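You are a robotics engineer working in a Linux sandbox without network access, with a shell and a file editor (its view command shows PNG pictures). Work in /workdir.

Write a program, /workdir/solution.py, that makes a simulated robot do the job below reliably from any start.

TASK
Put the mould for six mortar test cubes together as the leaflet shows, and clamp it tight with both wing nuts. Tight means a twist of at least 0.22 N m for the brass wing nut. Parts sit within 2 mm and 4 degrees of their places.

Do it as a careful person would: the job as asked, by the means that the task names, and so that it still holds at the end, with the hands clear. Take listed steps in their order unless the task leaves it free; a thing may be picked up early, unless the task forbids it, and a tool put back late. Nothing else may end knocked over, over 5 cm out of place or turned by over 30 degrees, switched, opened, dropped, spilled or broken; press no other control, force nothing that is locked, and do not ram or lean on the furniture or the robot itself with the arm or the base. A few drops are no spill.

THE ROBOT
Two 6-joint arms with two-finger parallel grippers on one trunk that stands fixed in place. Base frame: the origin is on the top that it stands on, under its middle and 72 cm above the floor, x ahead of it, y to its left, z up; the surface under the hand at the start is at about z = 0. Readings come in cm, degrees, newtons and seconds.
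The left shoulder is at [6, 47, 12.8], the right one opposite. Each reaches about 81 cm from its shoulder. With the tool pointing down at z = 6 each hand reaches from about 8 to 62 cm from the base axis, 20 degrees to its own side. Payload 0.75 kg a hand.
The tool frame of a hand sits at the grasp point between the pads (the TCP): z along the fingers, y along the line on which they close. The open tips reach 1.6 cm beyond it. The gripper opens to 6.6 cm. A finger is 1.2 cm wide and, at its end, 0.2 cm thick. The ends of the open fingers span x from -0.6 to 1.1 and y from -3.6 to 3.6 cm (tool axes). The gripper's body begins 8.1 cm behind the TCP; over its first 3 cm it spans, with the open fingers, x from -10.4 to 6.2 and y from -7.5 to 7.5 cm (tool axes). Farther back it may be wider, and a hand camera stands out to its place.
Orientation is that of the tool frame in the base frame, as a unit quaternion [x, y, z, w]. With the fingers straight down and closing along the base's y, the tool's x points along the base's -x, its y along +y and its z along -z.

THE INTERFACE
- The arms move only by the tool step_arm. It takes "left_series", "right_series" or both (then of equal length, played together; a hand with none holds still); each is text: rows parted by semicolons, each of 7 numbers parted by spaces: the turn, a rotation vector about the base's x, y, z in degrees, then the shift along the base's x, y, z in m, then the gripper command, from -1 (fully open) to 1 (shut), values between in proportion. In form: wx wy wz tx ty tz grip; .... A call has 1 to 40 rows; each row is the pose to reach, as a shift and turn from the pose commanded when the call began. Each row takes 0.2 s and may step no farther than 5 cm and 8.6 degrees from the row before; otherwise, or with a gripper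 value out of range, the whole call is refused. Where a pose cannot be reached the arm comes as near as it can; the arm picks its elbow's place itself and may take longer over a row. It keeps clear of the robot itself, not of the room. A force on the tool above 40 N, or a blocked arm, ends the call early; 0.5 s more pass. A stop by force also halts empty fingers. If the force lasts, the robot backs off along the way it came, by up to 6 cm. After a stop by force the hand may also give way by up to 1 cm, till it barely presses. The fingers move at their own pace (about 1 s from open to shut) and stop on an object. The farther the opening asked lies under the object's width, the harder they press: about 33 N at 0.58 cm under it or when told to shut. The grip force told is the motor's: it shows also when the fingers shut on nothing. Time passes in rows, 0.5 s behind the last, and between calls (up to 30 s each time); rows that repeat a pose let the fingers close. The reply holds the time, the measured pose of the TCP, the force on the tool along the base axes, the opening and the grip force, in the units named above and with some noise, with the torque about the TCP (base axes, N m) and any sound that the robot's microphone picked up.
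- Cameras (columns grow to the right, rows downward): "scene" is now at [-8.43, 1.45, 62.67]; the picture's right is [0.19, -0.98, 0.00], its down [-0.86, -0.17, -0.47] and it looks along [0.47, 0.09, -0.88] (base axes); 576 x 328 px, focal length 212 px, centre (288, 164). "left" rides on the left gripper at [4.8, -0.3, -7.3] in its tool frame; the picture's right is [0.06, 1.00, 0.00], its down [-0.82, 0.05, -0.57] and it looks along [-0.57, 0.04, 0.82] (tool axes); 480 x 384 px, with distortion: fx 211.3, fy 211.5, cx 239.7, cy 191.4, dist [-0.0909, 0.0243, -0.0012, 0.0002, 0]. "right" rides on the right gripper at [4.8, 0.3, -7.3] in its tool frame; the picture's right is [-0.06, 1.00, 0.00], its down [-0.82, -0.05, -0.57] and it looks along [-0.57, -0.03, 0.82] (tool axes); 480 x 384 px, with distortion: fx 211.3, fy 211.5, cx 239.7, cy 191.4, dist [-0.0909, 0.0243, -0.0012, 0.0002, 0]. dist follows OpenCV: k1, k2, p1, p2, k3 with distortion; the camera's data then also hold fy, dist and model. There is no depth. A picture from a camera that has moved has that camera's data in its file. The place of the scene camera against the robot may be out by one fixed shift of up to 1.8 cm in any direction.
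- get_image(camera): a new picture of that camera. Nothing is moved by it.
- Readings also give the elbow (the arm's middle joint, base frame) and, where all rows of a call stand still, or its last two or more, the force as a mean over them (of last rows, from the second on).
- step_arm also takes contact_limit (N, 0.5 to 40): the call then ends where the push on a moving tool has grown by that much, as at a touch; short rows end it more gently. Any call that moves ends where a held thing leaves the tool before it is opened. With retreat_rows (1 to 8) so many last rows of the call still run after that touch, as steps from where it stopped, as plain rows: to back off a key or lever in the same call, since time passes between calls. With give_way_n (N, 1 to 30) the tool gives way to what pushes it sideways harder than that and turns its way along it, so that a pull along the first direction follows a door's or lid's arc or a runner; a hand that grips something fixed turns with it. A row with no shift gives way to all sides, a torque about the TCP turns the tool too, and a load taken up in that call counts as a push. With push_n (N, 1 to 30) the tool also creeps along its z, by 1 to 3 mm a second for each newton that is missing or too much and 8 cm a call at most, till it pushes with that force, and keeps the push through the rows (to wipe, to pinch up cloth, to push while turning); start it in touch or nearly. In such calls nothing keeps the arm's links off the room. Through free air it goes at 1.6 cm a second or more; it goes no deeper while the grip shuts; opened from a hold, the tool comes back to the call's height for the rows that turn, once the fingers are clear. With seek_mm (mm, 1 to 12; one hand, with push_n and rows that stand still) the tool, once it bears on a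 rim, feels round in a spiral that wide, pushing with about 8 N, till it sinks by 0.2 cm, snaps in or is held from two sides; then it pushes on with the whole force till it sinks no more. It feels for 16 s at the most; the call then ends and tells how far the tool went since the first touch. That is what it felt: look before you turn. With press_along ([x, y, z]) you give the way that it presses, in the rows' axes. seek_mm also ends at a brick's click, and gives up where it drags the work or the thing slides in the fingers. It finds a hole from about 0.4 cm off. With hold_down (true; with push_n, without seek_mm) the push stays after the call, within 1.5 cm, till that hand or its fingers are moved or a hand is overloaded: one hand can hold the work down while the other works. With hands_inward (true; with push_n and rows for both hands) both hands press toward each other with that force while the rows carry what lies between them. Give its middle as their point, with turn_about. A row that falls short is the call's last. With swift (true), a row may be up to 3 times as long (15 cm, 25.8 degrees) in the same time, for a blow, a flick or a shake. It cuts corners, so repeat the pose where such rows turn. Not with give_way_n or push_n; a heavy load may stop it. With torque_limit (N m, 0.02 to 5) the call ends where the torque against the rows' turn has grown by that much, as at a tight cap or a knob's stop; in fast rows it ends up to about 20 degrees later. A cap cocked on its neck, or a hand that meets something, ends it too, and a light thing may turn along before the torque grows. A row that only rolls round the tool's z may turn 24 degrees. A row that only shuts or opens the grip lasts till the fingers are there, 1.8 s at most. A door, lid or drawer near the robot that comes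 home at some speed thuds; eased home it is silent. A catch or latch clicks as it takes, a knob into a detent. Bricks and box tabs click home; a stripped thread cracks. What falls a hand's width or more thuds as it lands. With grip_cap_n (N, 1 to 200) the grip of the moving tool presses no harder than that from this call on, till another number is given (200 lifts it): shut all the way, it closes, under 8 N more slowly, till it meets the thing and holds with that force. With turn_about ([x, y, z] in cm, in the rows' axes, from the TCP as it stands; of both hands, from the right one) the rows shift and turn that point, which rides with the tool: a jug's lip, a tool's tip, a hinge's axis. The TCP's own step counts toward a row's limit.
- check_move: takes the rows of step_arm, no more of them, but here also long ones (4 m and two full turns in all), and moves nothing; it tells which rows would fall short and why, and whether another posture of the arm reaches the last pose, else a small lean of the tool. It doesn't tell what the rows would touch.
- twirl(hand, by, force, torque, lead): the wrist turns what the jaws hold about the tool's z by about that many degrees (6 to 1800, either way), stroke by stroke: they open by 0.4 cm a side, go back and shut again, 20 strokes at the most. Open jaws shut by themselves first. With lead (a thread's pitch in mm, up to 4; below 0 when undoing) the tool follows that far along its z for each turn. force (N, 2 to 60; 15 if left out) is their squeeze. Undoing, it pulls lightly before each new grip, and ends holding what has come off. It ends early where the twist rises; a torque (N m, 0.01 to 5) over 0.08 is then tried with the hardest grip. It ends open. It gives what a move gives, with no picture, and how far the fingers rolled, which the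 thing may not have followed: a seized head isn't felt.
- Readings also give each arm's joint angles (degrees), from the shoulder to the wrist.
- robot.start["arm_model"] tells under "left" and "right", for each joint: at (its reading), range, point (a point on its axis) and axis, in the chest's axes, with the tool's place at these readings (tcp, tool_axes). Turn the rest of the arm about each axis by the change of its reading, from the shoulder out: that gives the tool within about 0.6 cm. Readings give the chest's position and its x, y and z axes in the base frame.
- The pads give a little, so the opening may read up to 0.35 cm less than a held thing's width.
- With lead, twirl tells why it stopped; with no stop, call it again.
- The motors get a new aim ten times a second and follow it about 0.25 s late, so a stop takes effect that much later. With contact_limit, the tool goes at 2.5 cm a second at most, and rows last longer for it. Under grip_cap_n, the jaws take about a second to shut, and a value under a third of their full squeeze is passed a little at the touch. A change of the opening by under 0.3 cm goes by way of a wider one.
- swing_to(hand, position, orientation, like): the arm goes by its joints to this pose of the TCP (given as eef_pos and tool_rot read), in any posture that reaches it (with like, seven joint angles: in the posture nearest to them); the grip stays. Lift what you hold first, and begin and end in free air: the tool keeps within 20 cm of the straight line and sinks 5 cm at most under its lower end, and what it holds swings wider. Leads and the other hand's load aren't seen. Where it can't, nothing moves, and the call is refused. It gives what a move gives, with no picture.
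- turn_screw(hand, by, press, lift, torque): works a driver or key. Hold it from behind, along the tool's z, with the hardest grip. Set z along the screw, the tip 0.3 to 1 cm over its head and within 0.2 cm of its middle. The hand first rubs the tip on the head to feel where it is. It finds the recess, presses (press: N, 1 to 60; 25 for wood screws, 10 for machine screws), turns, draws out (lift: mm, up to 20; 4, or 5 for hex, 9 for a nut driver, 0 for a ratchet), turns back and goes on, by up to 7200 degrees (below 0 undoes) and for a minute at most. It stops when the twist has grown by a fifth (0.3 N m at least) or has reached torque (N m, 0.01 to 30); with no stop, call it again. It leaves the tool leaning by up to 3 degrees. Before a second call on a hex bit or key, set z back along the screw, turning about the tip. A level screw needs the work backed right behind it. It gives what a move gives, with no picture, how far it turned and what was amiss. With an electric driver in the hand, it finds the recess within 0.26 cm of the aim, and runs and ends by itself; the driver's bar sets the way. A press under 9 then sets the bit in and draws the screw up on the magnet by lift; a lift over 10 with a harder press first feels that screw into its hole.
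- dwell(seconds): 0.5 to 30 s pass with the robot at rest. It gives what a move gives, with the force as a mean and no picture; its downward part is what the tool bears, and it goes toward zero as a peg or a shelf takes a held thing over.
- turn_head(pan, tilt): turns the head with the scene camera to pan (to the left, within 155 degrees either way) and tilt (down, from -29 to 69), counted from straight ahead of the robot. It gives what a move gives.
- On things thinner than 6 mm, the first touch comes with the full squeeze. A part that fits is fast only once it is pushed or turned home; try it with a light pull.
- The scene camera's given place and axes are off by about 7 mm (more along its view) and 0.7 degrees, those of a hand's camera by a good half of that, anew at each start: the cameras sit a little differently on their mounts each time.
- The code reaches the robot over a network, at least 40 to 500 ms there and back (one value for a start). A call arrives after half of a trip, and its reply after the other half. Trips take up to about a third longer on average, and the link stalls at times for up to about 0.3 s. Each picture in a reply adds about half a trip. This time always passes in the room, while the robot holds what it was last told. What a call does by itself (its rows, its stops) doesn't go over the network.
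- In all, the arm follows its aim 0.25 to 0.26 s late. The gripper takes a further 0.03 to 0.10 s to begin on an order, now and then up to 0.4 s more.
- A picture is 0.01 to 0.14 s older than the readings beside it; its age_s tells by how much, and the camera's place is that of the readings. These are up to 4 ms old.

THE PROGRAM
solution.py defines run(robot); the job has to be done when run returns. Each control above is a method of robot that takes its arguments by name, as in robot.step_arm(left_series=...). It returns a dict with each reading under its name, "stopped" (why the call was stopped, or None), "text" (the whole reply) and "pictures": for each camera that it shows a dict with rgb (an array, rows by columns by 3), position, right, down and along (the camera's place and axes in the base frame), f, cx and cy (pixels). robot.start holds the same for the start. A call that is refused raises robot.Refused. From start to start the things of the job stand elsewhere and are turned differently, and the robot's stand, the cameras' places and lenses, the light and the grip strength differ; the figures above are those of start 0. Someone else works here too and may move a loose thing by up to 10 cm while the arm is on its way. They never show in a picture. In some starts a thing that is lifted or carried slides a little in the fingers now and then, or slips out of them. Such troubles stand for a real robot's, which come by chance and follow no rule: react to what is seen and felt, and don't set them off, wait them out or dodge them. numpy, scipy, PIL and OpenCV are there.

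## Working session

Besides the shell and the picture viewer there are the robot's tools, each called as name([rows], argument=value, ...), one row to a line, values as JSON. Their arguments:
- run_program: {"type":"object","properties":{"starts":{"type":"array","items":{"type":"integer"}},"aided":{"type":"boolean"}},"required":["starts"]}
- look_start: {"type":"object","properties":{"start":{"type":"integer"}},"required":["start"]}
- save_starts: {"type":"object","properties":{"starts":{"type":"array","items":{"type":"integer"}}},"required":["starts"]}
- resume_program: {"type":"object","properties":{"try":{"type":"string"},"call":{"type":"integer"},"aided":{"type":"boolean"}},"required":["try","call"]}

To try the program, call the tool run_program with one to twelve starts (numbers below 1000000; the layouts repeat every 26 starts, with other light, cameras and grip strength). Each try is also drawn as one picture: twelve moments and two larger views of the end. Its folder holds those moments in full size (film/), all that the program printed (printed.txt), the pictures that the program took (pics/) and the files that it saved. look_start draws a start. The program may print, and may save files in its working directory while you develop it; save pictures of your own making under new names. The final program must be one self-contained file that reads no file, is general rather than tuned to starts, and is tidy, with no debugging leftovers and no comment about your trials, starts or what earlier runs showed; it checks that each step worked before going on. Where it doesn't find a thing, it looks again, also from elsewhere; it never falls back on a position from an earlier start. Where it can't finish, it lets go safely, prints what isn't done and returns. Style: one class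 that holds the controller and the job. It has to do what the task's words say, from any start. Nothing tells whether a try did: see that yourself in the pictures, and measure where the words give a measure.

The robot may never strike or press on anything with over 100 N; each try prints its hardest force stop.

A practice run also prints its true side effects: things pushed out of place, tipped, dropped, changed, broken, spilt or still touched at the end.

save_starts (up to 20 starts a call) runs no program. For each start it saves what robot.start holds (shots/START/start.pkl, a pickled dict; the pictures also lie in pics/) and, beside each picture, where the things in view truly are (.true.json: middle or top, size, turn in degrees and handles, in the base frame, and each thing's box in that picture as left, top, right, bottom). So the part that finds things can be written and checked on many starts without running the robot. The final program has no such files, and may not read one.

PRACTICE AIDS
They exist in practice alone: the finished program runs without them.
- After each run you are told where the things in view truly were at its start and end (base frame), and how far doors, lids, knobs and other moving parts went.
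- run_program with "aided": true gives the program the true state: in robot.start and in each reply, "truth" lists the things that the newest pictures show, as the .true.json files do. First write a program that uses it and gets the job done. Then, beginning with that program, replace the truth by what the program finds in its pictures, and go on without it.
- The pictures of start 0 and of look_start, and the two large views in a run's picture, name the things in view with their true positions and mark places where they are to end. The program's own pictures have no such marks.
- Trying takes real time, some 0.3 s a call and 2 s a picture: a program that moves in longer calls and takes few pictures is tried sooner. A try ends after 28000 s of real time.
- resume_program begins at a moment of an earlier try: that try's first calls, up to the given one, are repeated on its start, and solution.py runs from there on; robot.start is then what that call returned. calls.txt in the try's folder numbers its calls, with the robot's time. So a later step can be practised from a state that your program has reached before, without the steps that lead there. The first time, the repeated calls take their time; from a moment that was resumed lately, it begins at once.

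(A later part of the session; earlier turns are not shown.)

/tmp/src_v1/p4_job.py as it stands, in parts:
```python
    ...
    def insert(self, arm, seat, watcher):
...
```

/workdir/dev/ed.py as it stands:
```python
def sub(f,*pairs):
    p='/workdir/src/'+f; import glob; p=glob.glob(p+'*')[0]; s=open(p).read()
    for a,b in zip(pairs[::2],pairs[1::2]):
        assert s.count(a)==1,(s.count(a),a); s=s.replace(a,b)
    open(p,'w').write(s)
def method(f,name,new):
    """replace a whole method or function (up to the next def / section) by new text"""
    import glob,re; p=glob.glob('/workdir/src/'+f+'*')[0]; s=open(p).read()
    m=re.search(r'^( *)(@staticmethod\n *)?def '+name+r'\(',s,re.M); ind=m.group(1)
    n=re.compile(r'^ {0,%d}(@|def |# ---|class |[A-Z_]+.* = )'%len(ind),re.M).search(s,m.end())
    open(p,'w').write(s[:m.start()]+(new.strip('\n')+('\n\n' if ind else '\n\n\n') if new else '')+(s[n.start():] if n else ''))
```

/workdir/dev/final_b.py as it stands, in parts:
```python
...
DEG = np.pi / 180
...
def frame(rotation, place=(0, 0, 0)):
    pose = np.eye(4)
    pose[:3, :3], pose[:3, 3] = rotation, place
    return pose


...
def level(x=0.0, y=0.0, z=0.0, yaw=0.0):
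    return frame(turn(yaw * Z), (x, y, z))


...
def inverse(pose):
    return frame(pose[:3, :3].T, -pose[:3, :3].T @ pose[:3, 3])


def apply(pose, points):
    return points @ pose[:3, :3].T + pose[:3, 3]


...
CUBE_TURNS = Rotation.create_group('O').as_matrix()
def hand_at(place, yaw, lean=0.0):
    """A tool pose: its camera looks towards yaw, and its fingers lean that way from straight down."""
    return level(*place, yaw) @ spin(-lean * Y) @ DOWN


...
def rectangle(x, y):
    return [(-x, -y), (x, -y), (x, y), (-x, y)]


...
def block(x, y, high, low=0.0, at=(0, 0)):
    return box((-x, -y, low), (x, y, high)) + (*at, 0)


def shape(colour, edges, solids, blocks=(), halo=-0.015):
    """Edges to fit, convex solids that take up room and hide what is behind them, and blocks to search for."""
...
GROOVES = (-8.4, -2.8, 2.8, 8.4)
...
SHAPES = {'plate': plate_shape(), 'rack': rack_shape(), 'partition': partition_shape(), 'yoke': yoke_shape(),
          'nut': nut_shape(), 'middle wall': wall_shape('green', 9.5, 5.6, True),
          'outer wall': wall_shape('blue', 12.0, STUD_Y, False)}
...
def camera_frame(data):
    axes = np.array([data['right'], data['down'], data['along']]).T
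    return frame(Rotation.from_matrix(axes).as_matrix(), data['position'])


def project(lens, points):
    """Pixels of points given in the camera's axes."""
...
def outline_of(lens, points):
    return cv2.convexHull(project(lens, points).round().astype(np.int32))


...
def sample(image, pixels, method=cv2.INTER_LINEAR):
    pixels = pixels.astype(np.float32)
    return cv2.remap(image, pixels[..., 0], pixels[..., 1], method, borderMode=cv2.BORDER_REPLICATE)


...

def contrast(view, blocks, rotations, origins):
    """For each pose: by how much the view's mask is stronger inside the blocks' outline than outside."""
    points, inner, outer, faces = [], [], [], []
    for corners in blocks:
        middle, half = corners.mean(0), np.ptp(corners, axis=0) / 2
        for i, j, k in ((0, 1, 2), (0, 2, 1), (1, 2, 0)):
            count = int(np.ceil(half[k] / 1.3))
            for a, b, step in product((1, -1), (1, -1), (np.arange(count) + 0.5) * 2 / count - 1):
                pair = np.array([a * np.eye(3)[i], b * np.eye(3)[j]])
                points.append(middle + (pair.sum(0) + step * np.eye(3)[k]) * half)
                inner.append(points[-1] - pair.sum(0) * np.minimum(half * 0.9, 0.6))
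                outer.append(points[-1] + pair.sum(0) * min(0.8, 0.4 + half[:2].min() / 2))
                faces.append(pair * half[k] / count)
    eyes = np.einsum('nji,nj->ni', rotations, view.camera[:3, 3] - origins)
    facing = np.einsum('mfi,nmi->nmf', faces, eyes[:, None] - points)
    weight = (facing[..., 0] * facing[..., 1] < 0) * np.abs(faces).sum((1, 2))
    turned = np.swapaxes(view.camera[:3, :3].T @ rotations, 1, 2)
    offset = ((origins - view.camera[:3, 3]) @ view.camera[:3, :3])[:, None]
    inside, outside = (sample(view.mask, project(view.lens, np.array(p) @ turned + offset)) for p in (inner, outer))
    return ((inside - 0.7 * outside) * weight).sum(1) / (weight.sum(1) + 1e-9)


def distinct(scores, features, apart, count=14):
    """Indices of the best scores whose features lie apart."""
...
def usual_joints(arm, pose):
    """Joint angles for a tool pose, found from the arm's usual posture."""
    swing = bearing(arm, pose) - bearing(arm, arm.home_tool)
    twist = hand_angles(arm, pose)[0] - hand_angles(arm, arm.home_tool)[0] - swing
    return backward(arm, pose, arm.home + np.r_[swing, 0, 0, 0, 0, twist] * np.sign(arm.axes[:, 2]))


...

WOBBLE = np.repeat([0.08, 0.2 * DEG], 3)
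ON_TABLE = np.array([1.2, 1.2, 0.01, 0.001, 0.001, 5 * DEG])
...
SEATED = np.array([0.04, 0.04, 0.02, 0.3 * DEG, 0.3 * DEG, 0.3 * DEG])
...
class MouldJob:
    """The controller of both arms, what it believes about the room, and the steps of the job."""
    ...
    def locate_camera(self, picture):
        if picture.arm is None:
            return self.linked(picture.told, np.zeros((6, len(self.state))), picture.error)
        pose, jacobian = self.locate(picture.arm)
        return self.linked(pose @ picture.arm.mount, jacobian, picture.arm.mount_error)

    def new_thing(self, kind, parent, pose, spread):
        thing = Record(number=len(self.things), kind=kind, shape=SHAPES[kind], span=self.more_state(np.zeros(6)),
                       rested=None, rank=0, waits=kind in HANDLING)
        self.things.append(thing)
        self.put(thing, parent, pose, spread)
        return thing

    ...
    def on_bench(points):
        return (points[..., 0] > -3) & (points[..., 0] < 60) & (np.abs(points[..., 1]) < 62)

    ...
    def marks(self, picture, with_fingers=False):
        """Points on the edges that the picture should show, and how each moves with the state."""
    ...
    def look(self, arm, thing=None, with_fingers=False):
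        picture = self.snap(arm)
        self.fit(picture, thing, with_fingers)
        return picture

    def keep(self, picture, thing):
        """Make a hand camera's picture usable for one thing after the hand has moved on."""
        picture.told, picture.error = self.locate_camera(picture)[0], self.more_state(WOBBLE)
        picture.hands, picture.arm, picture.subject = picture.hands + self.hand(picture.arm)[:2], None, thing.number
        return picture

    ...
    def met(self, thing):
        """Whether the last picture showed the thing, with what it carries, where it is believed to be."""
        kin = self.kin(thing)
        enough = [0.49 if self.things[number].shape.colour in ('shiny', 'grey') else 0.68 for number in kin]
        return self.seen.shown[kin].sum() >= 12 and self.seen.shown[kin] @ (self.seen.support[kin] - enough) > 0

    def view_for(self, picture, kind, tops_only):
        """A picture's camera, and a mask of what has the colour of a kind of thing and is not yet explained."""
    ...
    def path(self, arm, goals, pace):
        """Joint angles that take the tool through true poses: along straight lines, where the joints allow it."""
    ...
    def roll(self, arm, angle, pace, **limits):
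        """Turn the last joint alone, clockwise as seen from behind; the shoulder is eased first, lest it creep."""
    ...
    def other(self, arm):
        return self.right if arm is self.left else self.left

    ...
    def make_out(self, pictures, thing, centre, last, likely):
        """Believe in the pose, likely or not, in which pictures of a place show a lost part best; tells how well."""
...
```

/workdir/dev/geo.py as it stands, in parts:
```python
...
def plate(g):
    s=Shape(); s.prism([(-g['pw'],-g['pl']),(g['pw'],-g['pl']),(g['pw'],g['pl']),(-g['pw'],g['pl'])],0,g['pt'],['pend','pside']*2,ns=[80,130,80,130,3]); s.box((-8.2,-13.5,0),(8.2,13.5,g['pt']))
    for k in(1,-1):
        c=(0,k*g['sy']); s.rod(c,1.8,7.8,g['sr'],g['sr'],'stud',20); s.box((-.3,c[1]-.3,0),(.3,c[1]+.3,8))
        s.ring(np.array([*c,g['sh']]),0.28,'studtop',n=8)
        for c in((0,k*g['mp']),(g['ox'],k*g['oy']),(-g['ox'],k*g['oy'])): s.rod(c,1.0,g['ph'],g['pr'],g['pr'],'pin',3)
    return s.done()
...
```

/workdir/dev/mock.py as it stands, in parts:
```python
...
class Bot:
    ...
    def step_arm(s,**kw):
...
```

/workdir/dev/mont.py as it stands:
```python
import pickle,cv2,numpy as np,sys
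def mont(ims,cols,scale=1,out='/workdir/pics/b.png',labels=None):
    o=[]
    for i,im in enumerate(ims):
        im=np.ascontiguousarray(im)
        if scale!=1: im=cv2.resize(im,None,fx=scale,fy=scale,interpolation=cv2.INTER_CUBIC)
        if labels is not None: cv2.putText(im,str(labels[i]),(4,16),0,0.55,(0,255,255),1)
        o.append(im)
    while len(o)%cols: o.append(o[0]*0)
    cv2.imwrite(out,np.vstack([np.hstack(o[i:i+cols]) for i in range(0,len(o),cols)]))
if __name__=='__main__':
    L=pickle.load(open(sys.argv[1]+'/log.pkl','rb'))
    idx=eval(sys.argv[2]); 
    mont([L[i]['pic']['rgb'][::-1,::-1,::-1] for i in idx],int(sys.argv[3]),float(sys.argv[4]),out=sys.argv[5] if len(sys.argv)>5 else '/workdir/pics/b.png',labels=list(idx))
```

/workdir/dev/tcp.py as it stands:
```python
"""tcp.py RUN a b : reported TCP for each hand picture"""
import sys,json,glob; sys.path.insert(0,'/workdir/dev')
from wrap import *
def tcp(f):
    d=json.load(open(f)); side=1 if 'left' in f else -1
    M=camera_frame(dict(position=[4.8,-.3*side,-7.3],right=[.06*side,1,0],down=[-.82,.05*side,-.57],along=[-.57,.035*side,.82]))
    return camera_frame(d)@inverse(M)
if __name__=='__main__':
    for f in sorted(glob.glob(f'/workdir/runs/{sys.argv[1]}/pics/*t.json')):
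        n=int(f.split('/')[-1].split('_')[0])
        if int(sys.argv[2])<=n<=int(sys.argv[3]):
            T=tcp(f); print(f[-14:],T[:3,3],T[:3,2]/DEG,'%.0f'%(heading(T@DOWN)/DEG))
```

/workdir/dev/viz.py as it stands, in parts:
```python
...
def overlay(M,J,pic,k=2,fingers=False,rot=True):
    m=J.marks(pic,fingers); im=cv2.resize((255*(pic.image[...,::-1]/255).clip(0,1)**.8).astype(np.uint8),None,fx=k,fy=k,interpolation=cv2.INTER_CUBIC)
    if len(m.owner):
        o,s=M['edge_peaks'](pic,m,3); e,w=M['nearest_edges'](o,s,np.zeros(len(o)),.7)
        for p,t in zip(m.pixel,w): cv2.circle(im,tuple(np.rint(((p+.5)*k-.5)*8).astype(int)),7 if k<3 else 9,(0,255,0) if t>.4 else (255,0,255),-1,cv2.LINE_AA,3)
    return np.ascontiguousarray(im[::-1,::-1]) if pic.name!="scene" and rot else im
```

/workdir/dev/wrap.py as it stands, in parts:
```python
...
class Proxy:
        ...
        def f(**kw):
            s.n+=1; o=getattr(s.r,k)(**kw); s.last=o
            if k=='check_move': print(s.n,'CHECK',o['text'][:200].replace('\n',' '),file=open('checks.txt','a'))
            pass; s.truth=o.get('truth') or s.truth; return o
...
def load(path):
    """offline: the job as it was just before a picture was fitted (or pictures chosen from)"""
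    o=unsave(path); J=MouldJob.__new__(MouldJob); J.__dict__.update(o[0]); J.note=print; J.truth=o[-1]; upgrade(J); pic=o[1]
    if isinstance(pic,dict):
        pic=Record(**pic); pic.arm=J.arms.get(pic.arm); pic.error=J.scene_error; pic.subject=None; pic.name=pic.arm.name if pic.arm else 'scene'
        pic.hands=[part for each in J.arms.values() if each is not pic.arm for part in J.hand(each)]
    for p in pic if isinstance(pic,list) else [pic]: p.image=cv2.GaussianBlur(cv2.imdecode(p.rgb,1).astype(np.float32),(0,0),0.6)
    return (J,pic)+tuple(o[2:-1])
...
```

```bash
cd /workdir && cat > dev/nutheights.py <<'E'
import sys,glob; sys.path.insert(0,'/workdir/dev')
from tcp import *
for run in sorted(sum([glob.glob(f'/workdir/runs/{b}_*') for b in sys.argv[1:]],[])):
    fs=sorted(glob.glob(run+'/pics/*t.json'),key=lambda f:int(f.split('/')[-1].split('_')[0]))
    for side in ('left','right'):
        Ts=[tcp(f) for f in fs if side in f]
        # longest run of pictures at the same xy
        best=[];cur=[]
        for T in Ts:
            if cur and np.hypot(*(T-cur[-1])[:2,3])>0.9: cur=[]
            cur.append(T)
            if len(cur)>len(best): best=list(cur)
        z=np.array([T[2,3] for T in best]); z=z[z<z.min()+2.2]
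        print(run[-9:],side[0],' '.join('%3.0f'%v for v in (z[:16]-z[0])*100))
E
python3 dev/nutheights.py 036 037
```

```text
start1022 l   0 -35 -44 -37 -30 -42 -35 -44 -30 -32 -26 -27 -22 -23 -20 -20
start1022 r   0 -30 -35  -3  -4  -4  -8  -7 -10  -5  -9 -36 -49 -60 -58 -57
start1023 l   0 -28 -26 -11  -2 -14  -8  -6  -3  -6  -1  -4   2   2   5 -25
start1023 r   0 -26 -26  18  22  20  24  25  24 -23 -24 -16  -8  -9  -4  -4
start1024 l   0 -36 -52   6  13  10  16 -24 -11 -21 -19 -29 -21 -38 -35 -34
start1024 r   0   0 -17 -32 -37 -11  -1 -45 -43 -48 -45 -55 -50 -37 -43 -44
start1025 l   0   0 -25 -38 -31 -36 -29 -68 -64 -67 -55 -60 -51 -55 -45 -75
start1025 r   0 -176
start1026 l   0 -37 -44  -8   1  -3   4   6  12   8  15 -23 -19 -22 -22 -21
start1026 r   0 -39 -53  12  16  14  15 -19 -19 -28 -28 -26 -20 -28 -21 -18
start1027 l   0   1 -22  26  30  24  24  19  21  17  20 -45 -45 -19  -1 -26
start1027 r   0 -19 -22  34  37 -11 -19  -6  -2   7  10 -21 -24  -5   6 -21
start1028 l   0 -26 -45  16  29  17  21   5  12 -45 -44   5  11 -44 -40 -34
start1028 r   0 -47 -47  23  27 -16 -16 -17 -15 -15 -15 -15 -13 -14 -14 -15
start1029 l   0 -26 -38  40  40  13  12  10  11   7  11  11  13   7   8 -26
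start1029 r   0 -47 -211
start1030 l   0 -27 -49   9  15 -10  -7  -5   2  -5  -3 -14  -7 -29 -28 -33
start1030 r   0 -44 -77 -84 -17 -13 -14  -9 -13   3 -28 -22 -59 -59 -62 -58
start1031 l   0  -3 -28  42  46 -25 -40  11  14 -52 -49 -13  -3 -41 -40 -35
start1031 r   0 -45 -211
start1032 l   0 -33 -38  -4  -8 -15  -9  -7  -5  -9  -9 -10 -13 -67 -69 -31
start1032 r   0 -10 -23  28  45  26  27  26  30  12  27 -10  -7 -15   1 -30
start1033 l   0   1 -27   9  12   9  15 -27 -25 -28 -26 -36 -30 -31 -26 -29
start1033 r   0   0  -5  -1   6   6  12   9  12  -1  -3 -40 -38 -39 -30 -31
start1034 l   0   1 -28   0   9 -38 -33   3  18 -50 -48 -53 -51 -22 -15 -19
start1034 r   0   1  -2  -7   0  19  26 -30 -22 -15 -14 -18 -24 -26 -20 -27
start1035 l   0   0 -25  18  18 -13 -13   6  13 -23 -30 -28  -9 -14  -3 -37
start1035 r   0   0 -26 -28 -31 -26 -27 -31 -26 -24 -21 -24 -19 -24 -18 -81
tart10907 l   0   2 -14   8  11 -10  -7 -34 -27 -40 -41 -42 -35 -37 -25 -28
tart10907 r   0 -31 -36 -34 -27 -23 -19 -61 -65 -66 -66 -52 -49 -55 -53 -52
tart12020 l   0 -34 -55  -4  11   7  11 -58 -57 -40 -41 -38 -39 -42 -40 -57
tart12020 r   0 -28 -30  49  53  49  57  13  10   1   1  18  24  -3  -3   0
start2003 l   0 -24
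start2003 r   0 -10
start3116 l   0 -30 -60   1  10   9  21 -29 -27 -31 -28 -29 -30 -29 -25 -33
start3116 r   0   0 -25 -38 -29 -36 -28 -29 -24 -33 -33 -38 -36 -87 -91 -94
start4229 l   0  -1 -32 -19  -5  -1   6  -0   3   6  11 -36 -39 -43 -44 -41
start4229 r   0 -147
start5342 l   0 -45 -47  -4  10 -38 -31  10  22 -48 -47 -56 -51  -8   3 -59
start5342 r   0 -155
start6455 l   0 -23 -45 -31 -26 -30 -27 -33 -24 -26 -23 -41 -38 -42 -36 -59
start6455 r   0 -21 -22  41  45   7  10 -20 -16 -20 -15 -19 -13 -16 -14 -16
start7568 l   0  -1 -29 -17 -12 -14 -12 -17 -12 -10  -9 -15 -14 -12  -8 -13
start7568 r   0 -26 -29  -1   7  17  17 -20 -16 -19 -12 -18 -14 -17  -9 -75
start8681 l   0 -33 -32  -4   3   4  17  -9  -2 -25 -13 -12 -12 -35 -24 -39
start8681 r   0 -34 -56 -61  10  19  19  26  24  30 -19 -16 -49 -31  -8  -4
start9794 l   0 -18 -28   3   7  14  17 -31 -23 -11 -15 -44 -34 -41 -44 -49
start9794 r   0 -41 -49  -7  -5  -5 -14 -17 -20 -15 -17 -19 -18 -17 -18 -49
```

```bash
cd /workdir && cat > solution.py <<'E'
def run(robot):
    def show(tag, r):
        print(tag, r['clock'], r['right_eef_pos'], r['right_contact_force'], r['right_opening'], r.get('stopped'))
    def go(tag, rows):
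        r = robot.step_arm(right_series=';'.join(' '.join(map(str, x)) for x in rows)); show(tag, r)
    show('start', robot.start)
    go('shut', [[0,0,0,0,0,0,1]]*3)
    robot.get_image(camera='right')
    for k in range(6):
        go('up', [[0,0,0,0,0,0.005,1]]*3)
    robot.get_image(camera='right')
E
```

```text
(no output)
```

resume_program(try="037_start5342", call=666)

```text
start 5342: the program ran to its end; ended at 1289 s after 9 calls; force stops 0; side effects: mould nut is still touched; picture: runs/038_start5342/film.png
truly, at the start (base frame, cm): mould base middle [25.2, -0.4, 4.1], turned -86.0 degrees; outer mould wall middle [12.9, 22.5, 2.5], turned -87.0 degrees; outer mould wall middle [26.8, 29.7, 2.5], turned -93.0 degrees; middle mould wall middle [35.8, 24.9, 2.5], turned -82.0 degrees; mould partition middle [19.2, -18.7, 2.9], turned -90.0 degrees; mould partition middle [19.2, -22.9, 2.9], turned -90.0 degrees; mould partition middle [19.2, -27.1, 2.9], turned -90.0 degrees; mould partition middle [19.2, -31.3, 2.9], turned -90.0 degrees; mould partition middle [27.8, -18.7, 2.9], turned -90.0 degrees; mould partition middle [27.8, -22.9, 2.9], turned -90.0 degrees; mould partition middle [27.8, -27.1, 2.9], turned -90.0 degrees; mould partition middle [27.8, -31.3, 2.9], turned -90.0 degrees; mould yoke middle [33.6, -37.3, 0.9], turned -85.0 degrees; mould yoke middle [31.7, -47.1, 0.9], turned -67.0 degrees; brass wing nut middle [9.1, 8.6, 1.2], turned -94.0 degrees; brass wing nut middle [20.9, 21.3, 1.2], turned -60.0 degrees
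truly, at the end (base frame, cm): mould base middle [25.0, -0.5, 4.1], turned -87.0 degrees; outer mould wall middle [31.2, -0.2, 3.5], turned 93.0 degrees; outer mould wall middle [18.8, -0.8, 3.5], turned -87.0 degrees; middle mould wall middle [25.0, -0.5, 3.5], turned -87.0 degrees; mould partition middle [27.7, 8.0, 3.5], turned -87.0 degrees; mould partition middle [28.0, 2.5, 3.5], turned -87.0 degrees; mould partition middle [28.2, -3.2, 3.5], turned -87.0 degrees; mould partition middle [28.5, -8.8, 3.5], turned -87.0 degrees; mould partition middle [21.6, 7.7, 3.5], turned -87.0 degrees; mould partition middle [21.9, 2.2, 3.5], turned -87.0 degrees; mould partition middle [22.1, -3.5, 3.5], turned -87.0 degrees; mould partition middle [22.3, -9.1, 3.5], turned -87.0 degrees; mould yoke middle [25.6, -11.4, 6.1], turned -88.0 degrees; mould yoke middle [24.5, 10.3, 6.1], turned 93.0 degrees; brass wing nut middle [25.6, -11.3, 10.8], turned -179.0 degrees; brass wing nut middle [24.5, 10.3, 8.1], turned 122.0 degrees
start 1276.8 [25.44, -10.45, 9.64] [2.2, 4.0, -0.4] 5.58 None
shut 1278.7 [25.6, -10.53, 9.67] [1.9, -1.9, -0.5] 3.7 None
up 1280.6 [25.6, -10.54, 9.67] [-1.5, -7.2, -12.5] 3.7 None
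up 1282.0 [25.6, -10.54, 9.68] [0.2, -4.4, -19.5] 3.7 None
up 1283.5 [25.31, -10.74, 10.1] [-1.4, -1.7, -9.0] 3.7 None
up 1284.9 [25.3, -10.7, 10.56] [0.6, -1.3, -9.3] 3.7 None
up 1286.4 [25.34, -10.6, 11.14] [0.5, 0.7, -9.1] 3.7 None
up 1287.9 [25.27, -10.67, 11.59] [-0.2, -0.9, -8.8] 3.7 None
```

```bash
cd /workdir && cat > solution.py <<'E'
def run(robot):
    def show(tag, r):
        print(tag, r['clock'], r['right_eef_pos'], r['right_contact_force'], r['right_wrist_torque'][2], r['right_opening'], r.get('stopped'))
    def go(tag, rows):
        r = robot.step_arm(right_series=';'.join(' '.join(map(str, x)) for x in rows)); show(tag, r)
    print(robot.start['right_joint angles'])
    go('shut', [[0,0,0,0,0,0,1]]*3)
    go('turn', [[0,0,-a,0,0,0,1] for a in (8,16,24,32,40,45,45)])
    for k in range(4):
        go('up', [[0,0,0,0,0,0.005,1]]*3)
    robot.get_image(camera='right')
E
```

```text
(no output)
```

resume_program(try="037_start5342", call=666)

```text
start 5342: the program ran to its end; ended at 1287 s after 7 calls; force stops 0; side effects: mould nut is still touched; picture: runs/039_start5342/film.png
truly, at the start (base frame, cm): mould base middle [25.2, -0.4, 4.1], turned -86.0 degrees; outer mould wall middle [12.9, 22.5, 2.5], turned -87.0 degrees; outer mould wall middle [26.8, 29.7, 2.5], turned -93.0 degrees; middle mould wall middle [35.8, 24.9, 2.5], turned -82.0 degrees; mould partition middle [19.2, -18.7, 2.9], turned -90.0 degrees; mould partition middle [19.2, -22.9, 2.9], turned -90.0 degrees; mould partition middle [19.2, -27.1, 2.9], turned -90.0 degrees; mould partition middle [19.2, -31.3, 2.9], turned -90.0 degrees; mould partition middle [27.8, -18.7, 2.9], turned -90.0 degrees; mould partition middle [27.8,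 -22.9, 2.9], turned -90.0 degrees; mould partition middle [27.8, -27.1, 2.9], turned -90.0 degrees; mould partition middle [27.8, -31.3, 2.9], turned -90.0 degrees; mould yoke middle [33.6, -37.3, 0.9], turned -85.0 degrees; mould yoke middle [31.7, -47.1, 0.9], turned -67.0 degrees; brass wing nut middle [9.1, 8.6, 1.2], turned -94.0 degrees; brass wing nut middle [20.9, 21.3, 1.2], turned -60.0 degrees
truly, at the end (base frame, cm): mould base middle [24.8, -0.7, 4.1], turned -88.0 degrees; outer mould wall middle [31.0, -0.4, 3.5], turned 92.0 degrees; outer mould wall middle [18.6, -0.8, 3.5], turned -88.0 degrees; middle mould wall middle [24.8, -0.6, 3.5], turned -89.0 degrees; mould partition middle [27.6, 7.9, 3.5], turned -88.0 degrees; mould partition middle [27.8, 2.3, 3.5], turned -88.0 degrees; mould partition middle [27.9, -3.4, 3.5], turned -88.0 degrees; mould partition middle [28.1, -9.0, 3.5], turned -88.0 degrees; mould partition middle [21.5, 7.7, 3.5], turned -88.0 degrees; mould partition middle [21.7, 2.1, 3.5], turned -88.0 degrees; mould partition middle [21.8, -3.5, 3.5], turned -88.0 degrees; mould partition middle [22.0, -9.1, 3.5], turned -88.0 degrees; mould yoke middle [25.1, -11.5, 6.1], turned -89.0 degrees; mould yoke middle [24.5, 10.2, 6.1], turned 92.0 degrees; brass wing nut middle [25.1, -11.5, 8.9], turned 136.0 degrees; brass wing nut middle [24.4, 10.1, 8.1], turned 121.0 degrees
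[61.3, 13.3, 0.0, 98.3, 1.5, 66.2, -29.8]
shut 1278.7 [25.6, -10.53, 9.67] [1.9, -1.9, -0.5] -0.07 3.7 None
turn 1280.9 [25.69, -10.57, 9.59] [4.1, 0.4, -0.1] 0.08 3.69 None
up 1282.3 [25.69, -10.57, 9.6] [1.9, -5.5, -11.9] 0.08 3.69 None
up 1283.8 [25.6, -10.6, 9.59] [-2.3, -8.2, -18.8] 0.03 3.69 None
up 1285.2 [25.25, -10.75, 9.6] [-4.9, -10.0, -23.7] 0.01 3.69 None
up 1286.7 [24.98, -10.83, 9.62] [-7.9, -13.8, -29.2] 0.02 3.69 None
```

```bash
cd /workdir && cp dev/final_b.py solution.py && cat dev/evalfind.py dev/cases.py dev/viz.py | head -90; python3 - <<'E'
import pickle
s=pickle.load(open('/workdir/shots/1/start.pkl','rb'))
print(s['arm_model']['left']['range'])
import json
print(json.load(open('/workdir/shots/1/pics/000_scene.true.json')) if 0 else '')
E
ls shots/1/pics; ls runs | wc -l; ls runs/*/walls.pkl runs/*/yokes.pkl | tail -30
```

```text
import sys; sys.path.insert(0,'/workdir/dev')
from wrap import *
from multiprocessing import Pool
C=pickle.load(open('/workdir/dev/cases.pkl','rb'))
def one(c):
    f,kind,centre,tr=c
    J,pics,thing,(parent,poses,spread)=load(f); notes=[]; J.note=lambda *a:notes.append(a); t0=time.process_time()
    for o in J.all_of('partition') if kind=='partition' else (): J.doubt(o.span,KNOCKED*(o.parent is J.rack))
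    thing.lost=True
    for p in pics: p.subject=None; J.fit(p); p.subject=thing.number
    P=inverse(J.pose(J.plate))
    likely=([] if thing.rested is None else [thing.rested])+[p for p in poses if abs((P@p)[2,2]-1)<1e-5 and abs(abs((P@p)[0,0])-1)<1e-3 and np.abs((P@p)[:2,3]).max()<12]
    last=thing.rested if thing.rested is not None else J.pose(thing)
    ok=J.make_out(pics,thing,np.mean([p.told[:3,3] for p in pics],0),last,likely)
    e=np.linalg.norm(apply(J.pose(thing),thing.shape.middle)-centre)
    near=[min([np.linalg.norm(x[1:]-centre) for x in n[1]]+[99]) for n in notes if n[0]=='found']
    d=np.linalg.norm(np.mean([p.told[:2,3] for p in pics],0)-centre[:2])
    from cases import true_centre
    T=[x['centre'] for x in J.truth if x['name']=='mould partition']; off=centre-tr['centre']; 
    nb=[(round(tilt_of(J.pose(o)@DOWN)),min((np.linalg.norm(apply(J.pose(o),o.shape.middle)-x['centre']-off),x['tilt']) for x in J.truth if 'tilt' in x)[1]) for o in J.all_of('partition') if o.parent is J.rack and not o.lost]
    if any(max(n)>2 for n in nb): print(f[14:],[n for n in nb if max(n)>2])
    return '%s:%s %s ok%d e%.2f s%.2f tilt%d z%.1f near%s d%.0f %.0fs'%(f.split('/')[3].replace('start',''),f[-9:-5],kind[:4],ok,e,J.seen.support[thing.number],tr['tilt'],tr['centre'][2],np.round(near,1).tolist(),d,time.process_time()-t0),ok,e
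if __name__=='__main__':
    sel=[c for c in C if any(k in c[0]+c[1] for k in sys.argv[1].split(','))]
    R=Pool(2).map(one,sel,1); open('/tmp/evalfind.txt','w').write('\n'.join(r[0] for r in R))
    for r in R:
        if r[2]>.25 or not r[1]: print(r[0])
    print(sum(r[1] and r[2]<=.25 for r in R),'of',len(R))
"""offline test set of searches: (path, true centre in the belief's frame)"""
import sys; sys.path.insert(0,'/workdir/dev')
from wrap import *
from scipy.optimize import linear_sum_assignment as lsa
def kind_of(t):
    n=t['name']
    return 'rack' if 'rack' in n else 'partition' if 'partition' in n else 'nut' if 'nut' in n else 'yoke' if 'yoke' in n else 'wall' if 'wall' in n else None
def true_centre(J,thing):
    A,B=[],[]
    for t in J.things:
        if t is thing or t.lost or t.kind in('rack','plate'): continue
        c=apply(J.pose(t),t.shape.middle); c2=[np.array(x['centre']) for x in J.truth if kind_of(x)==t.kind.split()[-1]]
        if c2:
            b=min(c2,key=lambda x:np.linalg.norm(x-c))
            if np.linalg.norm(b-c)<1.8: A.append(b); B.append(c)
    mine=[x for x in J.truth if kind_of(x)==thing.kind.split()[-1] and all(np.linalg.norm(x['centre']-a)>.01 for a in A)]
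    if len(mine)!=1 or len(A)<3: return None
    A,B=np.array(A),np.array(B); a,b=A-A.mean(0),B-B.mean(0)
    yaw=np.arctan2(np.cross(a,b)[:,2].sum(),(a*b)[:,:2].sum())
    return turn(yaw*Z)@(mine[0]['centre']-A.mean(0))+B.mean(0)*(1,1,0)+A.mean(0)*Z,mine[0]
if __name__=='__main__':
    out=[]
    for f in sorted(glob.glob('/workdir/runs/0[23]*/ov/*c.pkl')):
        try: o=unsave(f)
        except Exception: continue
        if len(o[1])!=3 or not o[-1]: continue
        J,pics,thing,_=load(f); r=true_centre(J,thing)
        if r: out.append((f,thing.kind,r[0],r[1]))
    pickle.dump(out,open('/workdir/dev/cases.pkl','wb'))
    import collections; print(collections.Counter((o[0].split('/')[3],o[1]) for o in out))
import cv2,numpy as np
def overlay(M,J,pic,k=2,fingers=False,rot=True):
    m=J.marks(pic,fingers); im=cv2.resize((255*(pic.image[...,::-1]/255).clip(0,1)**.8).astype(np.uint8),None,fx=k,fy=k,interpolation=cv2.INTER_CUBIC)
    if len(m.owner):
        o,s=M['edge_peaks'](pic,m,3); e,w=M['nearest_edges'](o,s,np.zeros(len(o)),.7)
        for p,t in zip(m.pixel,w): cv2.circle(im,tuple(np.rint(((p+.5)*k-.5)*8).astype(int)),7 if k<3 else 9,(0,255,0) if t>.4 else (255,0,255),-1,cv2.LINE_AA,3)
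    return np.ascontiguousarray(im[::-1,::-1]) if pic.name!="scene" and rot else im
[[-175.0, 175.0], [-104.0, 70.0], [0.0, 0.0], [2.0, 178.0], [-175.0, 175.0], [-105.0, 126.0], [-175.0, 175.0]]

000_left.json
000_left.png
000_left.true.json
000_right.json
000_right.png
000_right.true.json
000_scene.json
000_scene.png
000_scene.true.json
91
runs/029_start120/walls.pkl
runs/029_start120/yokes.pkl
runs/029_start121/walls.pkl
runs/029_start121/yokes.pkl
runs/029_start125/walls.pkl
runs/029_start125/yokes.pkl
runs/029_start126/walls.pkl
runs/029_start126/yokes.pkl
runs/029_start127/walls.pkl
runs/029_start127/yokes.pkl
runs/029_start129/walls.pkl
runs/029_start129/yokes.pkl
runs/030_start209/walls.pkl
runs/030_start211/walls.pkl
runs/030_start215/walls.pkl
runs/030_start218/walls.pkl
runs/030_start222/walls.pkl
runs/030_start225/walls.pkl
runs/030_start227/walls.pkl
runs/030_start232/walls.pkl
runs/034_start1000/walls.pkl
runs/034_start1001/walls.pkl
runs/034_start1002/walls.pkl
runs/034_start1003/walls.pkl
runs/034_start1003/yokes.pkl
runs/034_start1004/walls.pkl
runs/034_start1004/yokes.pkl
runs/034_start1005/walls.pkl
runs/034_start1005/yokes.pkl
runs/034_start1007/walls.pkl
```

```bash
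cd /workdir && cat > dev/scene.py <<'E'
"""offline belief for a moment of a built run, from its true end places and its pictures"""
import sys,json; sys.path.insert(0,'/workdir/dev')
from wrap import *
from mont import mont
class Fake:
    class Refused(Exception): pass
    def __init__(s,run,layout): s.run=run; s.start=pickle.load(open(f'/workdir/shots/{layout}/start.pkl','rb')); s.n=0
    def get_image(s,camera):
        f=f'/workdir/runs/{s.run}/pics/{s.n:03d}_{camera}'; d=json.load(open(f+'.json')); d['rgb']=cv2.imread(f+'.png')[...,::-1]
        return {'pictures':{camera:d}}
    def check_move(s,**k): return {'text':''}
def build(run,layout,plate,parts):
    R=Fake(run,layout); J=MouldJob(R); J.note=lambda *a:None
    J.plate=J.new_thing('plate',None,level(plate[0],plate[1],0,(plate[2]+90)*DEG),ON_TABLE/50)
    J.rack=J.new_thing('rack',None,level(plate[0],plate[1]-25,0),ON_TABLE/50)
    for kind,pose in parts: J.new_thing(kind,J.plate,pose,SEATED).waits=False
    return J
WALLS=[('middle wall',level(0,0,1)),('outer wall',level(-6.2,0,1)),('outer wall',level(6.2,0,1,np.pi))]
def shots(J,thing,ns,side):
    arm=J.arms[side]; out=[]; thing.lost=True
    for rep in range(2):
        for n in ns:
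            J.robot.n=n; d=J.robot.get_image(side)['pictures'][side]; arm.joints=usual_joints(arm,camera_frame(d)@inverse(arm.mount)); arm.opening=6.6
            o=J.other(arm); o.joints=usual_joints(o,hand_at((25,22*o.side,34),0))
            p=J.look(arm,J.plate); p.name=side; p.n=n
            if rep: print(n,J.met(J.plate),J.seen.support.round(2)); out.append(J.keep(p,thing))
    return out
def case2003():
    J=build('037_start2003',1,(20.7,-1.4,-90),WALLS+[('partition',level(3.1,y,1)) for y in GROOVES[:2]])
    t=J.new_thing('partition',None,level(),ON_TABLE); return J,t,shots(J,t,(247,250,252),'left')
def case5342(ns):
    J=build('037_start5342',12,(25.1,-.5,-86.5),WALLS+[('partition',level(x,y,1)) for y in GROOVES for x in (3.1,-3.1)]+[('yoke',level(0,y,5.2)) for y in (10.8,-10.8)])
    t=J.new_thing('nut',None,level(),ON_TABLE); return J,t,shots(J,t,ns,'right')
def draw(J,pics,cols=3,scale=.6):
    mont([overlay(globals(),J,p,3)[250:1000,350:1100].copy() for p in pics],cols,scale)
E
cat > /tmp/t.py <<'E'
import sys; sys.path.insert(0,'/workdir/dev')
from scene import *
J,t,pics=case2003(); J.note=print
t0=time.time()
print(J.make_out(pics,t,np.array([23.,2,2]),level(23,2,9),[]),apply(J.pose(t),t.shape.middle),time.time()-t0)
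draw(J,pics)
E
python3 /tmp/t.py
```

```text
247 True [0.87 0.00 0.88 0.87 0.88 0.00 0.85 0.00 0.00]
250 True [0.61 0.00 0.76 0.86 0.86 0.76 0.70 0.00 0.00]
252 True [0.64 0.00 0.74 0.83 0.83 0.85 0.65 0.00 0.00]
found [array([ 0.60, 21.90, 10.93,  3.51]), array([ 0.59, 20.82,  9.90,  4.11]), array([ 0.54, 19.55,  9.18,  6.16]), array([ 0.54, 20.96, 10.36,  4.69])]
found [array([ 0.60, 20.51,  9.61,  3.51]), array([  0.56,  20.30, -13.93,   3.97])]
choose partition [-1 -5 -6 -6 -5 -5 -5 -5 -2 -6 -2 -6 -2  0 -6 -5 -5 -5 -5 -5 -3 -3  0 -3] 0.483851392000824 0.0
chosen False 0.483851392000824 [ -0.04  -1.00   0.01  20.50   1.00  -0.04   0.03 -14.23  -0.03   0.01   1.00   1.41]
choose partition [-3 -4  1 -3 -3 -3 -3  2 -3 -4  1  0 -3 -3 -3 -4] 0.6682452082843424 0.0
chosen True 0.6682452082843424 [ -0.21  -0.98   0.02  21.09   0.98  -0.21  -0.01 -15.00   0.01   0.02   1.00   1.17]
choose partition [ 1  1  1 -3  1  1 -4 -3  1  1  1  1  0  0  1 -2] 0.6404525456034397 0.0
chosen True 0.6404525456034397 [ -0.20  -0.98   0.01  21.13   0.98  -0.20  -0.02 -15.01   0.02   0.00   1.00   1.20]
0.6404525456034397 [ 21.15 -15.07   3.70] 4.155055522918701
```

View /workdir/pics/b.png

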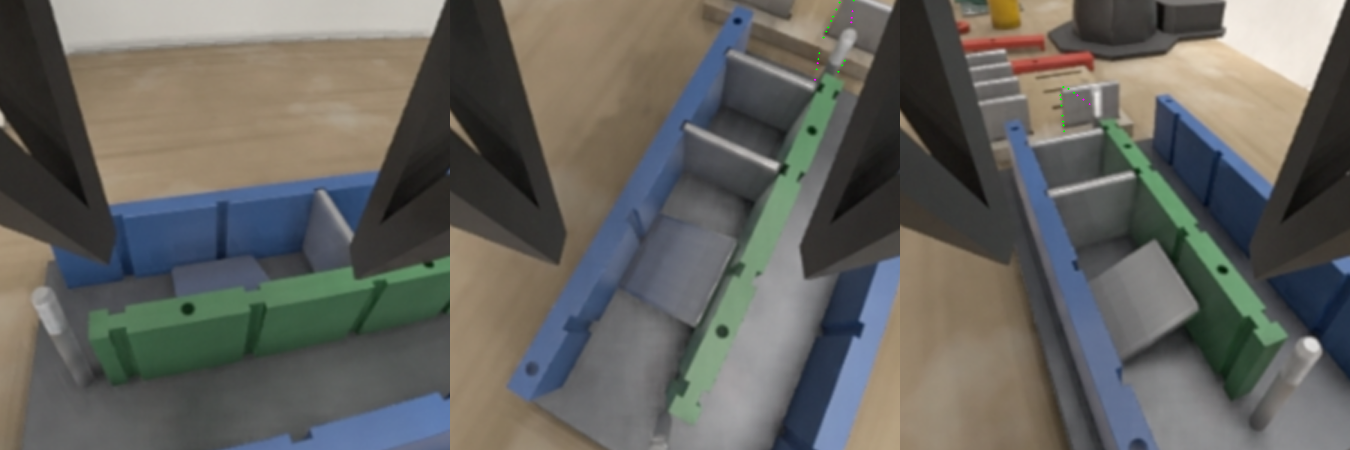

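```bash
cd /workdir && python3 - <<'E'
import glob,cv2,sys,numpy as np
sys.path.insert(0,'dev')
from mont import mont
ims=[];ls=[]
for s in (10907,12020,3116,8681):
    fs=sorted(glob.glob(f'runs/037_start{s}/pics/*.png'),key=lambda f:int(f.split('/')[-1].split('_')[0]))
    k=[i for i in range(5,len(fs)-1) if 'scene' in fs[i] and 'scene' in fs[i+1]][0]
    for f in [fs[k-2],fs[k-1],fs[k+1],fs[k+3]]:
        ims.append((cv2.imread(f)[::-1,::-1][84:,60:420] if 'scene' not in f else cv2.imread(f)[:300,108:468]).copy()); ls.append(f'{s} '+f.split('/')[-1][:5])
mont(ims,4,.8,labels=ls)
from wrap import *
C=pickle.load(open('/workdir/dev/cases.pkl','rb'))
for f,kind,c,tr in C:
    if kind=='partition':
        J=load(f)[0]; p=apply(inverse(J.pose(J.plate)),c)
        if abs(p[0])<9 and abs(p[1])<14.5: print(f[14:],p,tr['tilt'])
E
```

```text
027_start38/ov/0209c.pkl [ -0.89 -14.05   1.11] 68
028_start14/ov/0340c.pkl [2.94 1.75 6.28] 90
028_start38/ov/0182c.pkl [ -5.29 -13.96   2.31] 90
030_start218/ov/0227c.pkl [  0.01 -13.82   1.58] 96
030_start218/ov/0382c.pkl [ -0.87 -12.37   3.38] 19
```

View /workdir/pics/b.png

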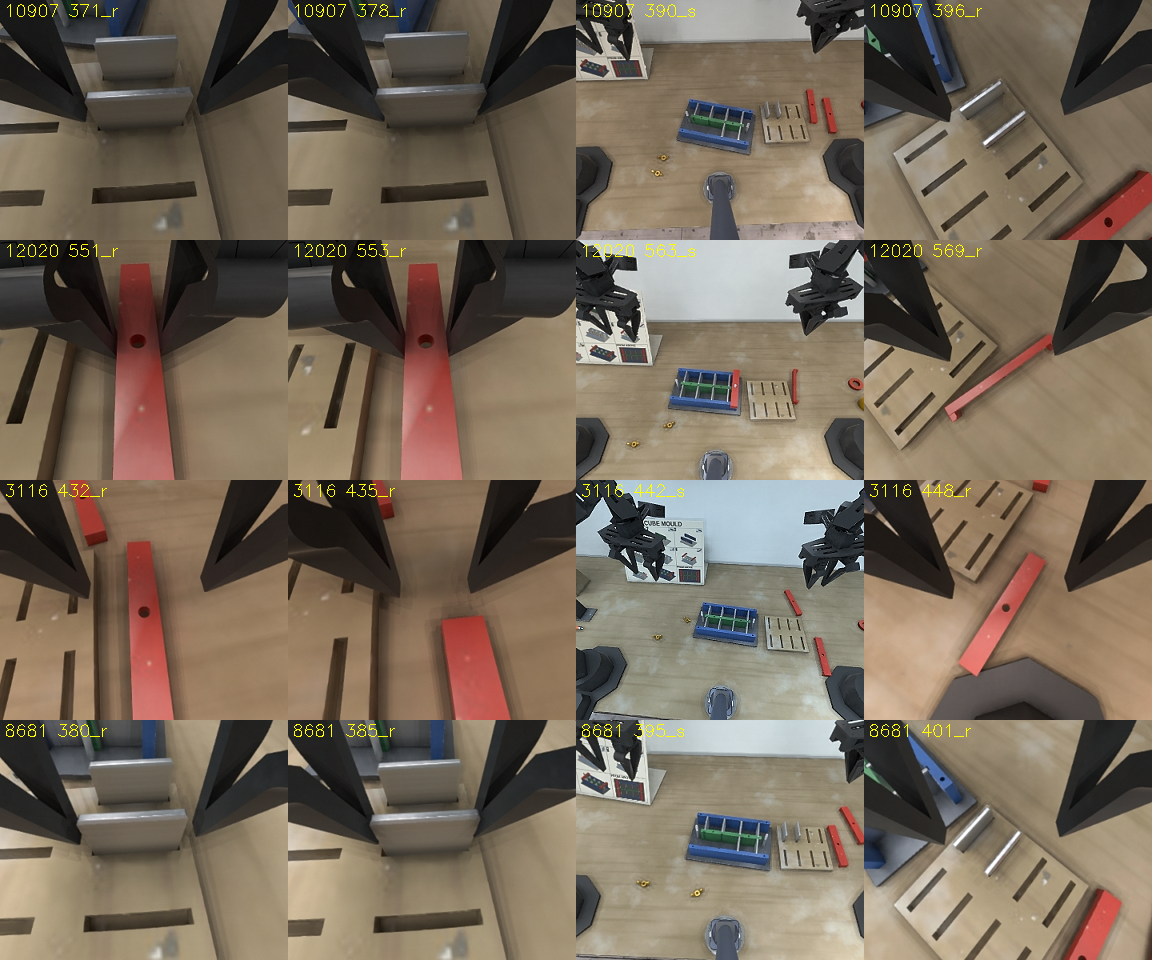

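```bash
cd /workdir && cp -r src dev/src_v8 && cat dev/ed.py && PYTHONPATH=dev python3 - <<'E'
from ed import *
method('p2','search','''    def climb(self, body, rotations, centres, judge, aloft, tumbled):
        """Improve the best of many poses in ever smaller random steps; gives them with their scores, best first."""
        levers = np.sqrt((body.half ** 2).sum() - body.half ** 2)
        steps = (1.5, 1.0, 0.6, 0.4, 0.25, 0.15)
        for step in (*np.repeat(steps, 1 + aloft), 0):
            lowest = (rotations[:, 2] @ (body.corners - body.middle).T).min(1)
            centres[:, 2] = np.maximum(centres[:, 2] * aloft, -lowest)
            origins = centres - rotations @ body.middle
            scores = np.mean(judge(rotations, origins, step), 0)
            extents = (rotations * body.half @ np.swapaxes(rotations, 1, 2)).reshape(-1, 9)
            best = distinct(scores * self.on_bench(centres), np.c_[centres, extents * aloft],
                            np.median(body.half) / 2 if aloft else 2.2)
            found = [(scores[i], frame(rotations[i], origins[i])) for i in best]
            jitter = self.random.normal(size=(100 * len(best), 6)) * step
            jitter[:len(best)] = 0
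            centres, rotations = np.tile(centres[best], (100, 1)) + jitter[:, :3], np.tile(rotations[best], (100, 1, 1))
            yaws, turns = jitter[:, 5:] * rotations[:, 2] * 1.5 / body.half.max(), jitter[:, 3:] / levers
            rotations = rotations @ Rotation.from_rotvec(turns if aloft and tumbled else yaws).as_matrix()
        return found

    def search(self, pictures, kind, near=None, tumbled=False):
        """Likely poses of a kind of thing by its colour; one picture finds it only on the table.

        A standing partition is known by its top alone, since its sides mirror the table.
        """
        body, tops_only = SHAPES[kind], kind == 'partition' and not tumbled
        views = [self.view_for(picture, kind, tops_only) for picture in pictures]
        blocks = [block(2.75, 0.3, 5, 4.85)] if tops_only else body.blocks
        middles = np.mean(blocks, 1)
        seeds = self.seeds(views, body.half.min() if tumbled else middles[:, 2].mean(), near)
        if not len(seeds):
            return []

        def judge(rotations, origins, _):
            return [contrast(view, blocks, rotations, origins) for view in views]

        rests = CUBE_TURNS[np.abs(CUBE_TURNS[:, 2]) @ body.half < 3] if tumbled else np.eye(3)[None]
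        turns = Rotation.from_rotvec(self.random.uniform(-np.pi, np.pi, (len(seeds), 1)) * Z).as_matrix()
        turns = turns @ self.random.choice(rests, len(seeds))
        centres = seeds + (turns @ (body.middle - self.random.choice(middles, len(seeds)))[..., None])[..., 0]
        return self.climb(body, turns, centres, judge, len(views) > 1, tumbled)

    def stray_edges(self, picture):
        """A picture's camera, and the edges that no known thing explains, as vectors at twice their angle."""
        logs, camera = np.log(picture.image + 25), self.locate_camera(picture)[0]
        squares = ((cv2.Sobel(logs, -1, 1, 0) * 1j - cv2.Sobel(logs, -1, 0, 1)) ** 2).sum(-1)
        known = np.zeros(squares.shape, np.uint8)
        columns, rows = self.marks(Record(**{**vars(picture), 'subject': None})).pixel.round().astype(int).T
        known[rows, columns] = 1
        for body, pose, _ in picture.hands[-2:]:
            points = apply(inverse(camera) @ pose, body.cloud)
            cv2.fillConvexPoly(known, outline_of(picture.lens, points[points[:, 2] > 2]), 1)
        squares = squares / (np.abs(squares) + EDGE_C) * (1 - cv2.dilate(known, np.ones((7, 7))))
        return Record(lens=picture.lens, camera=camera, edges=np.dstack([squares.real, squares.imag]))

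    def search_by_rim(self, pictures, near):
        """Likely poses of a partition by its rim alone, since it has the colour of the base."""
        views, count = [self.stray_edges(picture) for picture in pictures], 40000

        def judge(rotations, origins, step):
            return [rim_cover(view, rotations, origins, 2.5 + 3 * step) for view in views]

        angles = np.c_[self.random.uniform(-np.pi, np.pi, (count, 2)), self.random.normal(0, 0.15, count)]
        centres = self.random.normal((*near[:2], 3), (4, 4, 2), (count, 3))
        turns = Rotation.from_euler('ZXY', angles).as_matrix()
        return self.climb(SHAPES['partition'], turns, centres, judge, aloft=True, tumbled=True)
''')
sub('p1','''    turned = np.swapaxes(view.camera[:3, :3].T @ rotations, 1, 2)
    offset = ((origins - view.camera[:3, 3]) @ view.camera[:3, :3])[:, None]
    inside, outside = (sample(view.mask, project(view.lens, np.array(p) @ turned + offset)) for p in (inner, outer))
    return ((inside - 0.7 * outside) * weight).sum(1) / (weight.sum(1) + 1e-9)
''','''    inside, outside = (sample(view.mask, pixels_in(view, rotations, origins, np.array(p))) for p in (inner, outer))
    return ((inside - 0.7 * outside) * weight).sum(1) / (weight.sum(1) + 1e-9)


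def rim_cover(view, rotations, origins, blur):
    """For each pose of a partition: how well the view's edges run along the four sides of its rim."""
    corners = np.insert(rectangle(2.7, 2.5), 1, 0, axis=1) + 2.5 * Z
    points = np.linspace(corners, np.roll(corners, 1, 0), 9, axis=1)[:, 1::2].reshape(-1, 3)
    pixels = pixels_in(view, rotations, origins, points)
    edges = cv2.GaussianBlur(view.edges, (0, 0), blur) * blur
    found = sample(edges, pixels.reshape(-1, 32, 2)).reshape(-1, 4, 4, 2).mean(2) @ (1, 1j)
    sides = (pixels[:, 3::4] - pixels[:, ::4]) @ (1, -1j)
    return np.sqrt((found * sides ** 2 / (np.abs(sides) ** 2 + 100)).real.clip(0, 1) + 0.05).mean(1)
''','''def contrast(view,''','''def pixels_in(view, rotations, origins, points):
    """Where a view shows the points of a body, for each of its poses."""
    turned = np.swapaxes(view.camera[:3, :3].T @ rotations, 1, 2)
    return project(view.lens, points @ turned + ((origins - view.camera[:3, 3]) @ view.camera[:3, :3])[:, None])


def contrast(view,''')
sub('p2','WOBBLE = np.repeat([0.08','EDGE_C = 0.15\nWOBBLE = np.repeat([0.08')
E
cat > /tmp/t.py <<'E'
import sys; sys.path.insert(0,'/workdir/dev')
from scene import *
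J,t,pics=case2003(); J.note=print
ims=[]
for p in pics:
    e=np.linalg.norm(J.stray_edges(p).edges,axis=-1)
    im=p.image[...,::-1]*.6; im[...,2]+=e*200; ims.append(im.clip(0,255).astype(np.uint8)[::-1,::-1].copy())
mont(ims,3,1)
for c in ([23,2,2],[23,-2,2],[20,6,2],[23,2,2]):
    t0=time.time()
    print([np.r_[s,apply(p,t.shape.middle),np.degrees(np.arccos(abs(p[2,1])))] for s,p in J.search_by_rim(pics,np.array(c))[:4]],time.time()-t0)
E
python3 /tmp/t.py
```

```text
def sub(f,*pairs):
    p='/workdir/src/'+f; import glob; p=glob.glob(p+'*')[0]; s=open(p).read()
    for a,b in zip(pairs[::2],pairs[1::2]):
        assert s.count(a)==1,(s.count(a),a); s=s.replace(a,b)
    open(p,'w').write(s)
def method(f,name,new):
    """replace a whole method or function (up to the next def / section) by new text"""
    import glob,re; p=glob.glob('/workdir/src/'+f+'*')[0]; s=open(p).read()
    m=re.search(r'^( *)(@staticmethod\n *)?def '+name+r'\(',s,re.M); ind=m.group(1)
    n=re.compile(r'^ {0,%d}(@|def |# ---|class |[A-Z_]+.* = )'%len(ind),re.M).search(s,m.end())
    open(p,'w').write(s[:m.start()]+(new.strip('\n')+('\n\n' if ind else '\n\n\n') if new else '')+(s[n.start():] if n else ''))
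247 True [0.87 0.00 0.88 0.87 0.88 0.00 0.85 0.00 0.00]
250 True [0.61 0.00 0.76 0.86 0.86 0.76 0.70 0.00 0.00]
252 True [0.64 0.00 0.74 0.83 0.83 0.85 0.65 0.00 0.00]
[array([ 0.63, 23.71, -5.19,  3.30, 61.65]), array([ 0.62, 16.89,  6.50,  4.44, 71.93]), array([ 0.62, 23.59,  2.09,  2.99, 29.44]), array([ 0.60, 23.18,  1.85,  2.21,  5.97])] 0.5664823055267334
[array([ 0.64, 23.82, -4.99,  3.55, 61.03]), array([ 0.62, 23.69,  2.18,  3.04, 27.64]), array([ 0.61, 23.69, -5.68,  4.11, 42.31]), array([ 0.61, 24.59, -5.60,  2.86, 64.24])] 0.5732572078704834
[array([ 0.65, 20.57, 11.69,  3.53, 72.57]), array([ 0.63, 21.70, 11.38,  4.54, 71.70]), array([ 0.62, 16.95,  6.46,  4.56, 74.90]), array([ 0.61, 16.52,  6.98,  3.37, 69.36])] 0.5819518566131592
[array([ 0.64, 20.56, 11.56,  3.67, 71.50]), array([ 0.63, 21.31, 12.43,  3.58, 88.89]), array([ 0.62, 16.95, 11.72,  3.41, 69.21]), array([ 0.61, 19.21, 11.65,  3.59, 72.15])] 0.5864229202270508
```

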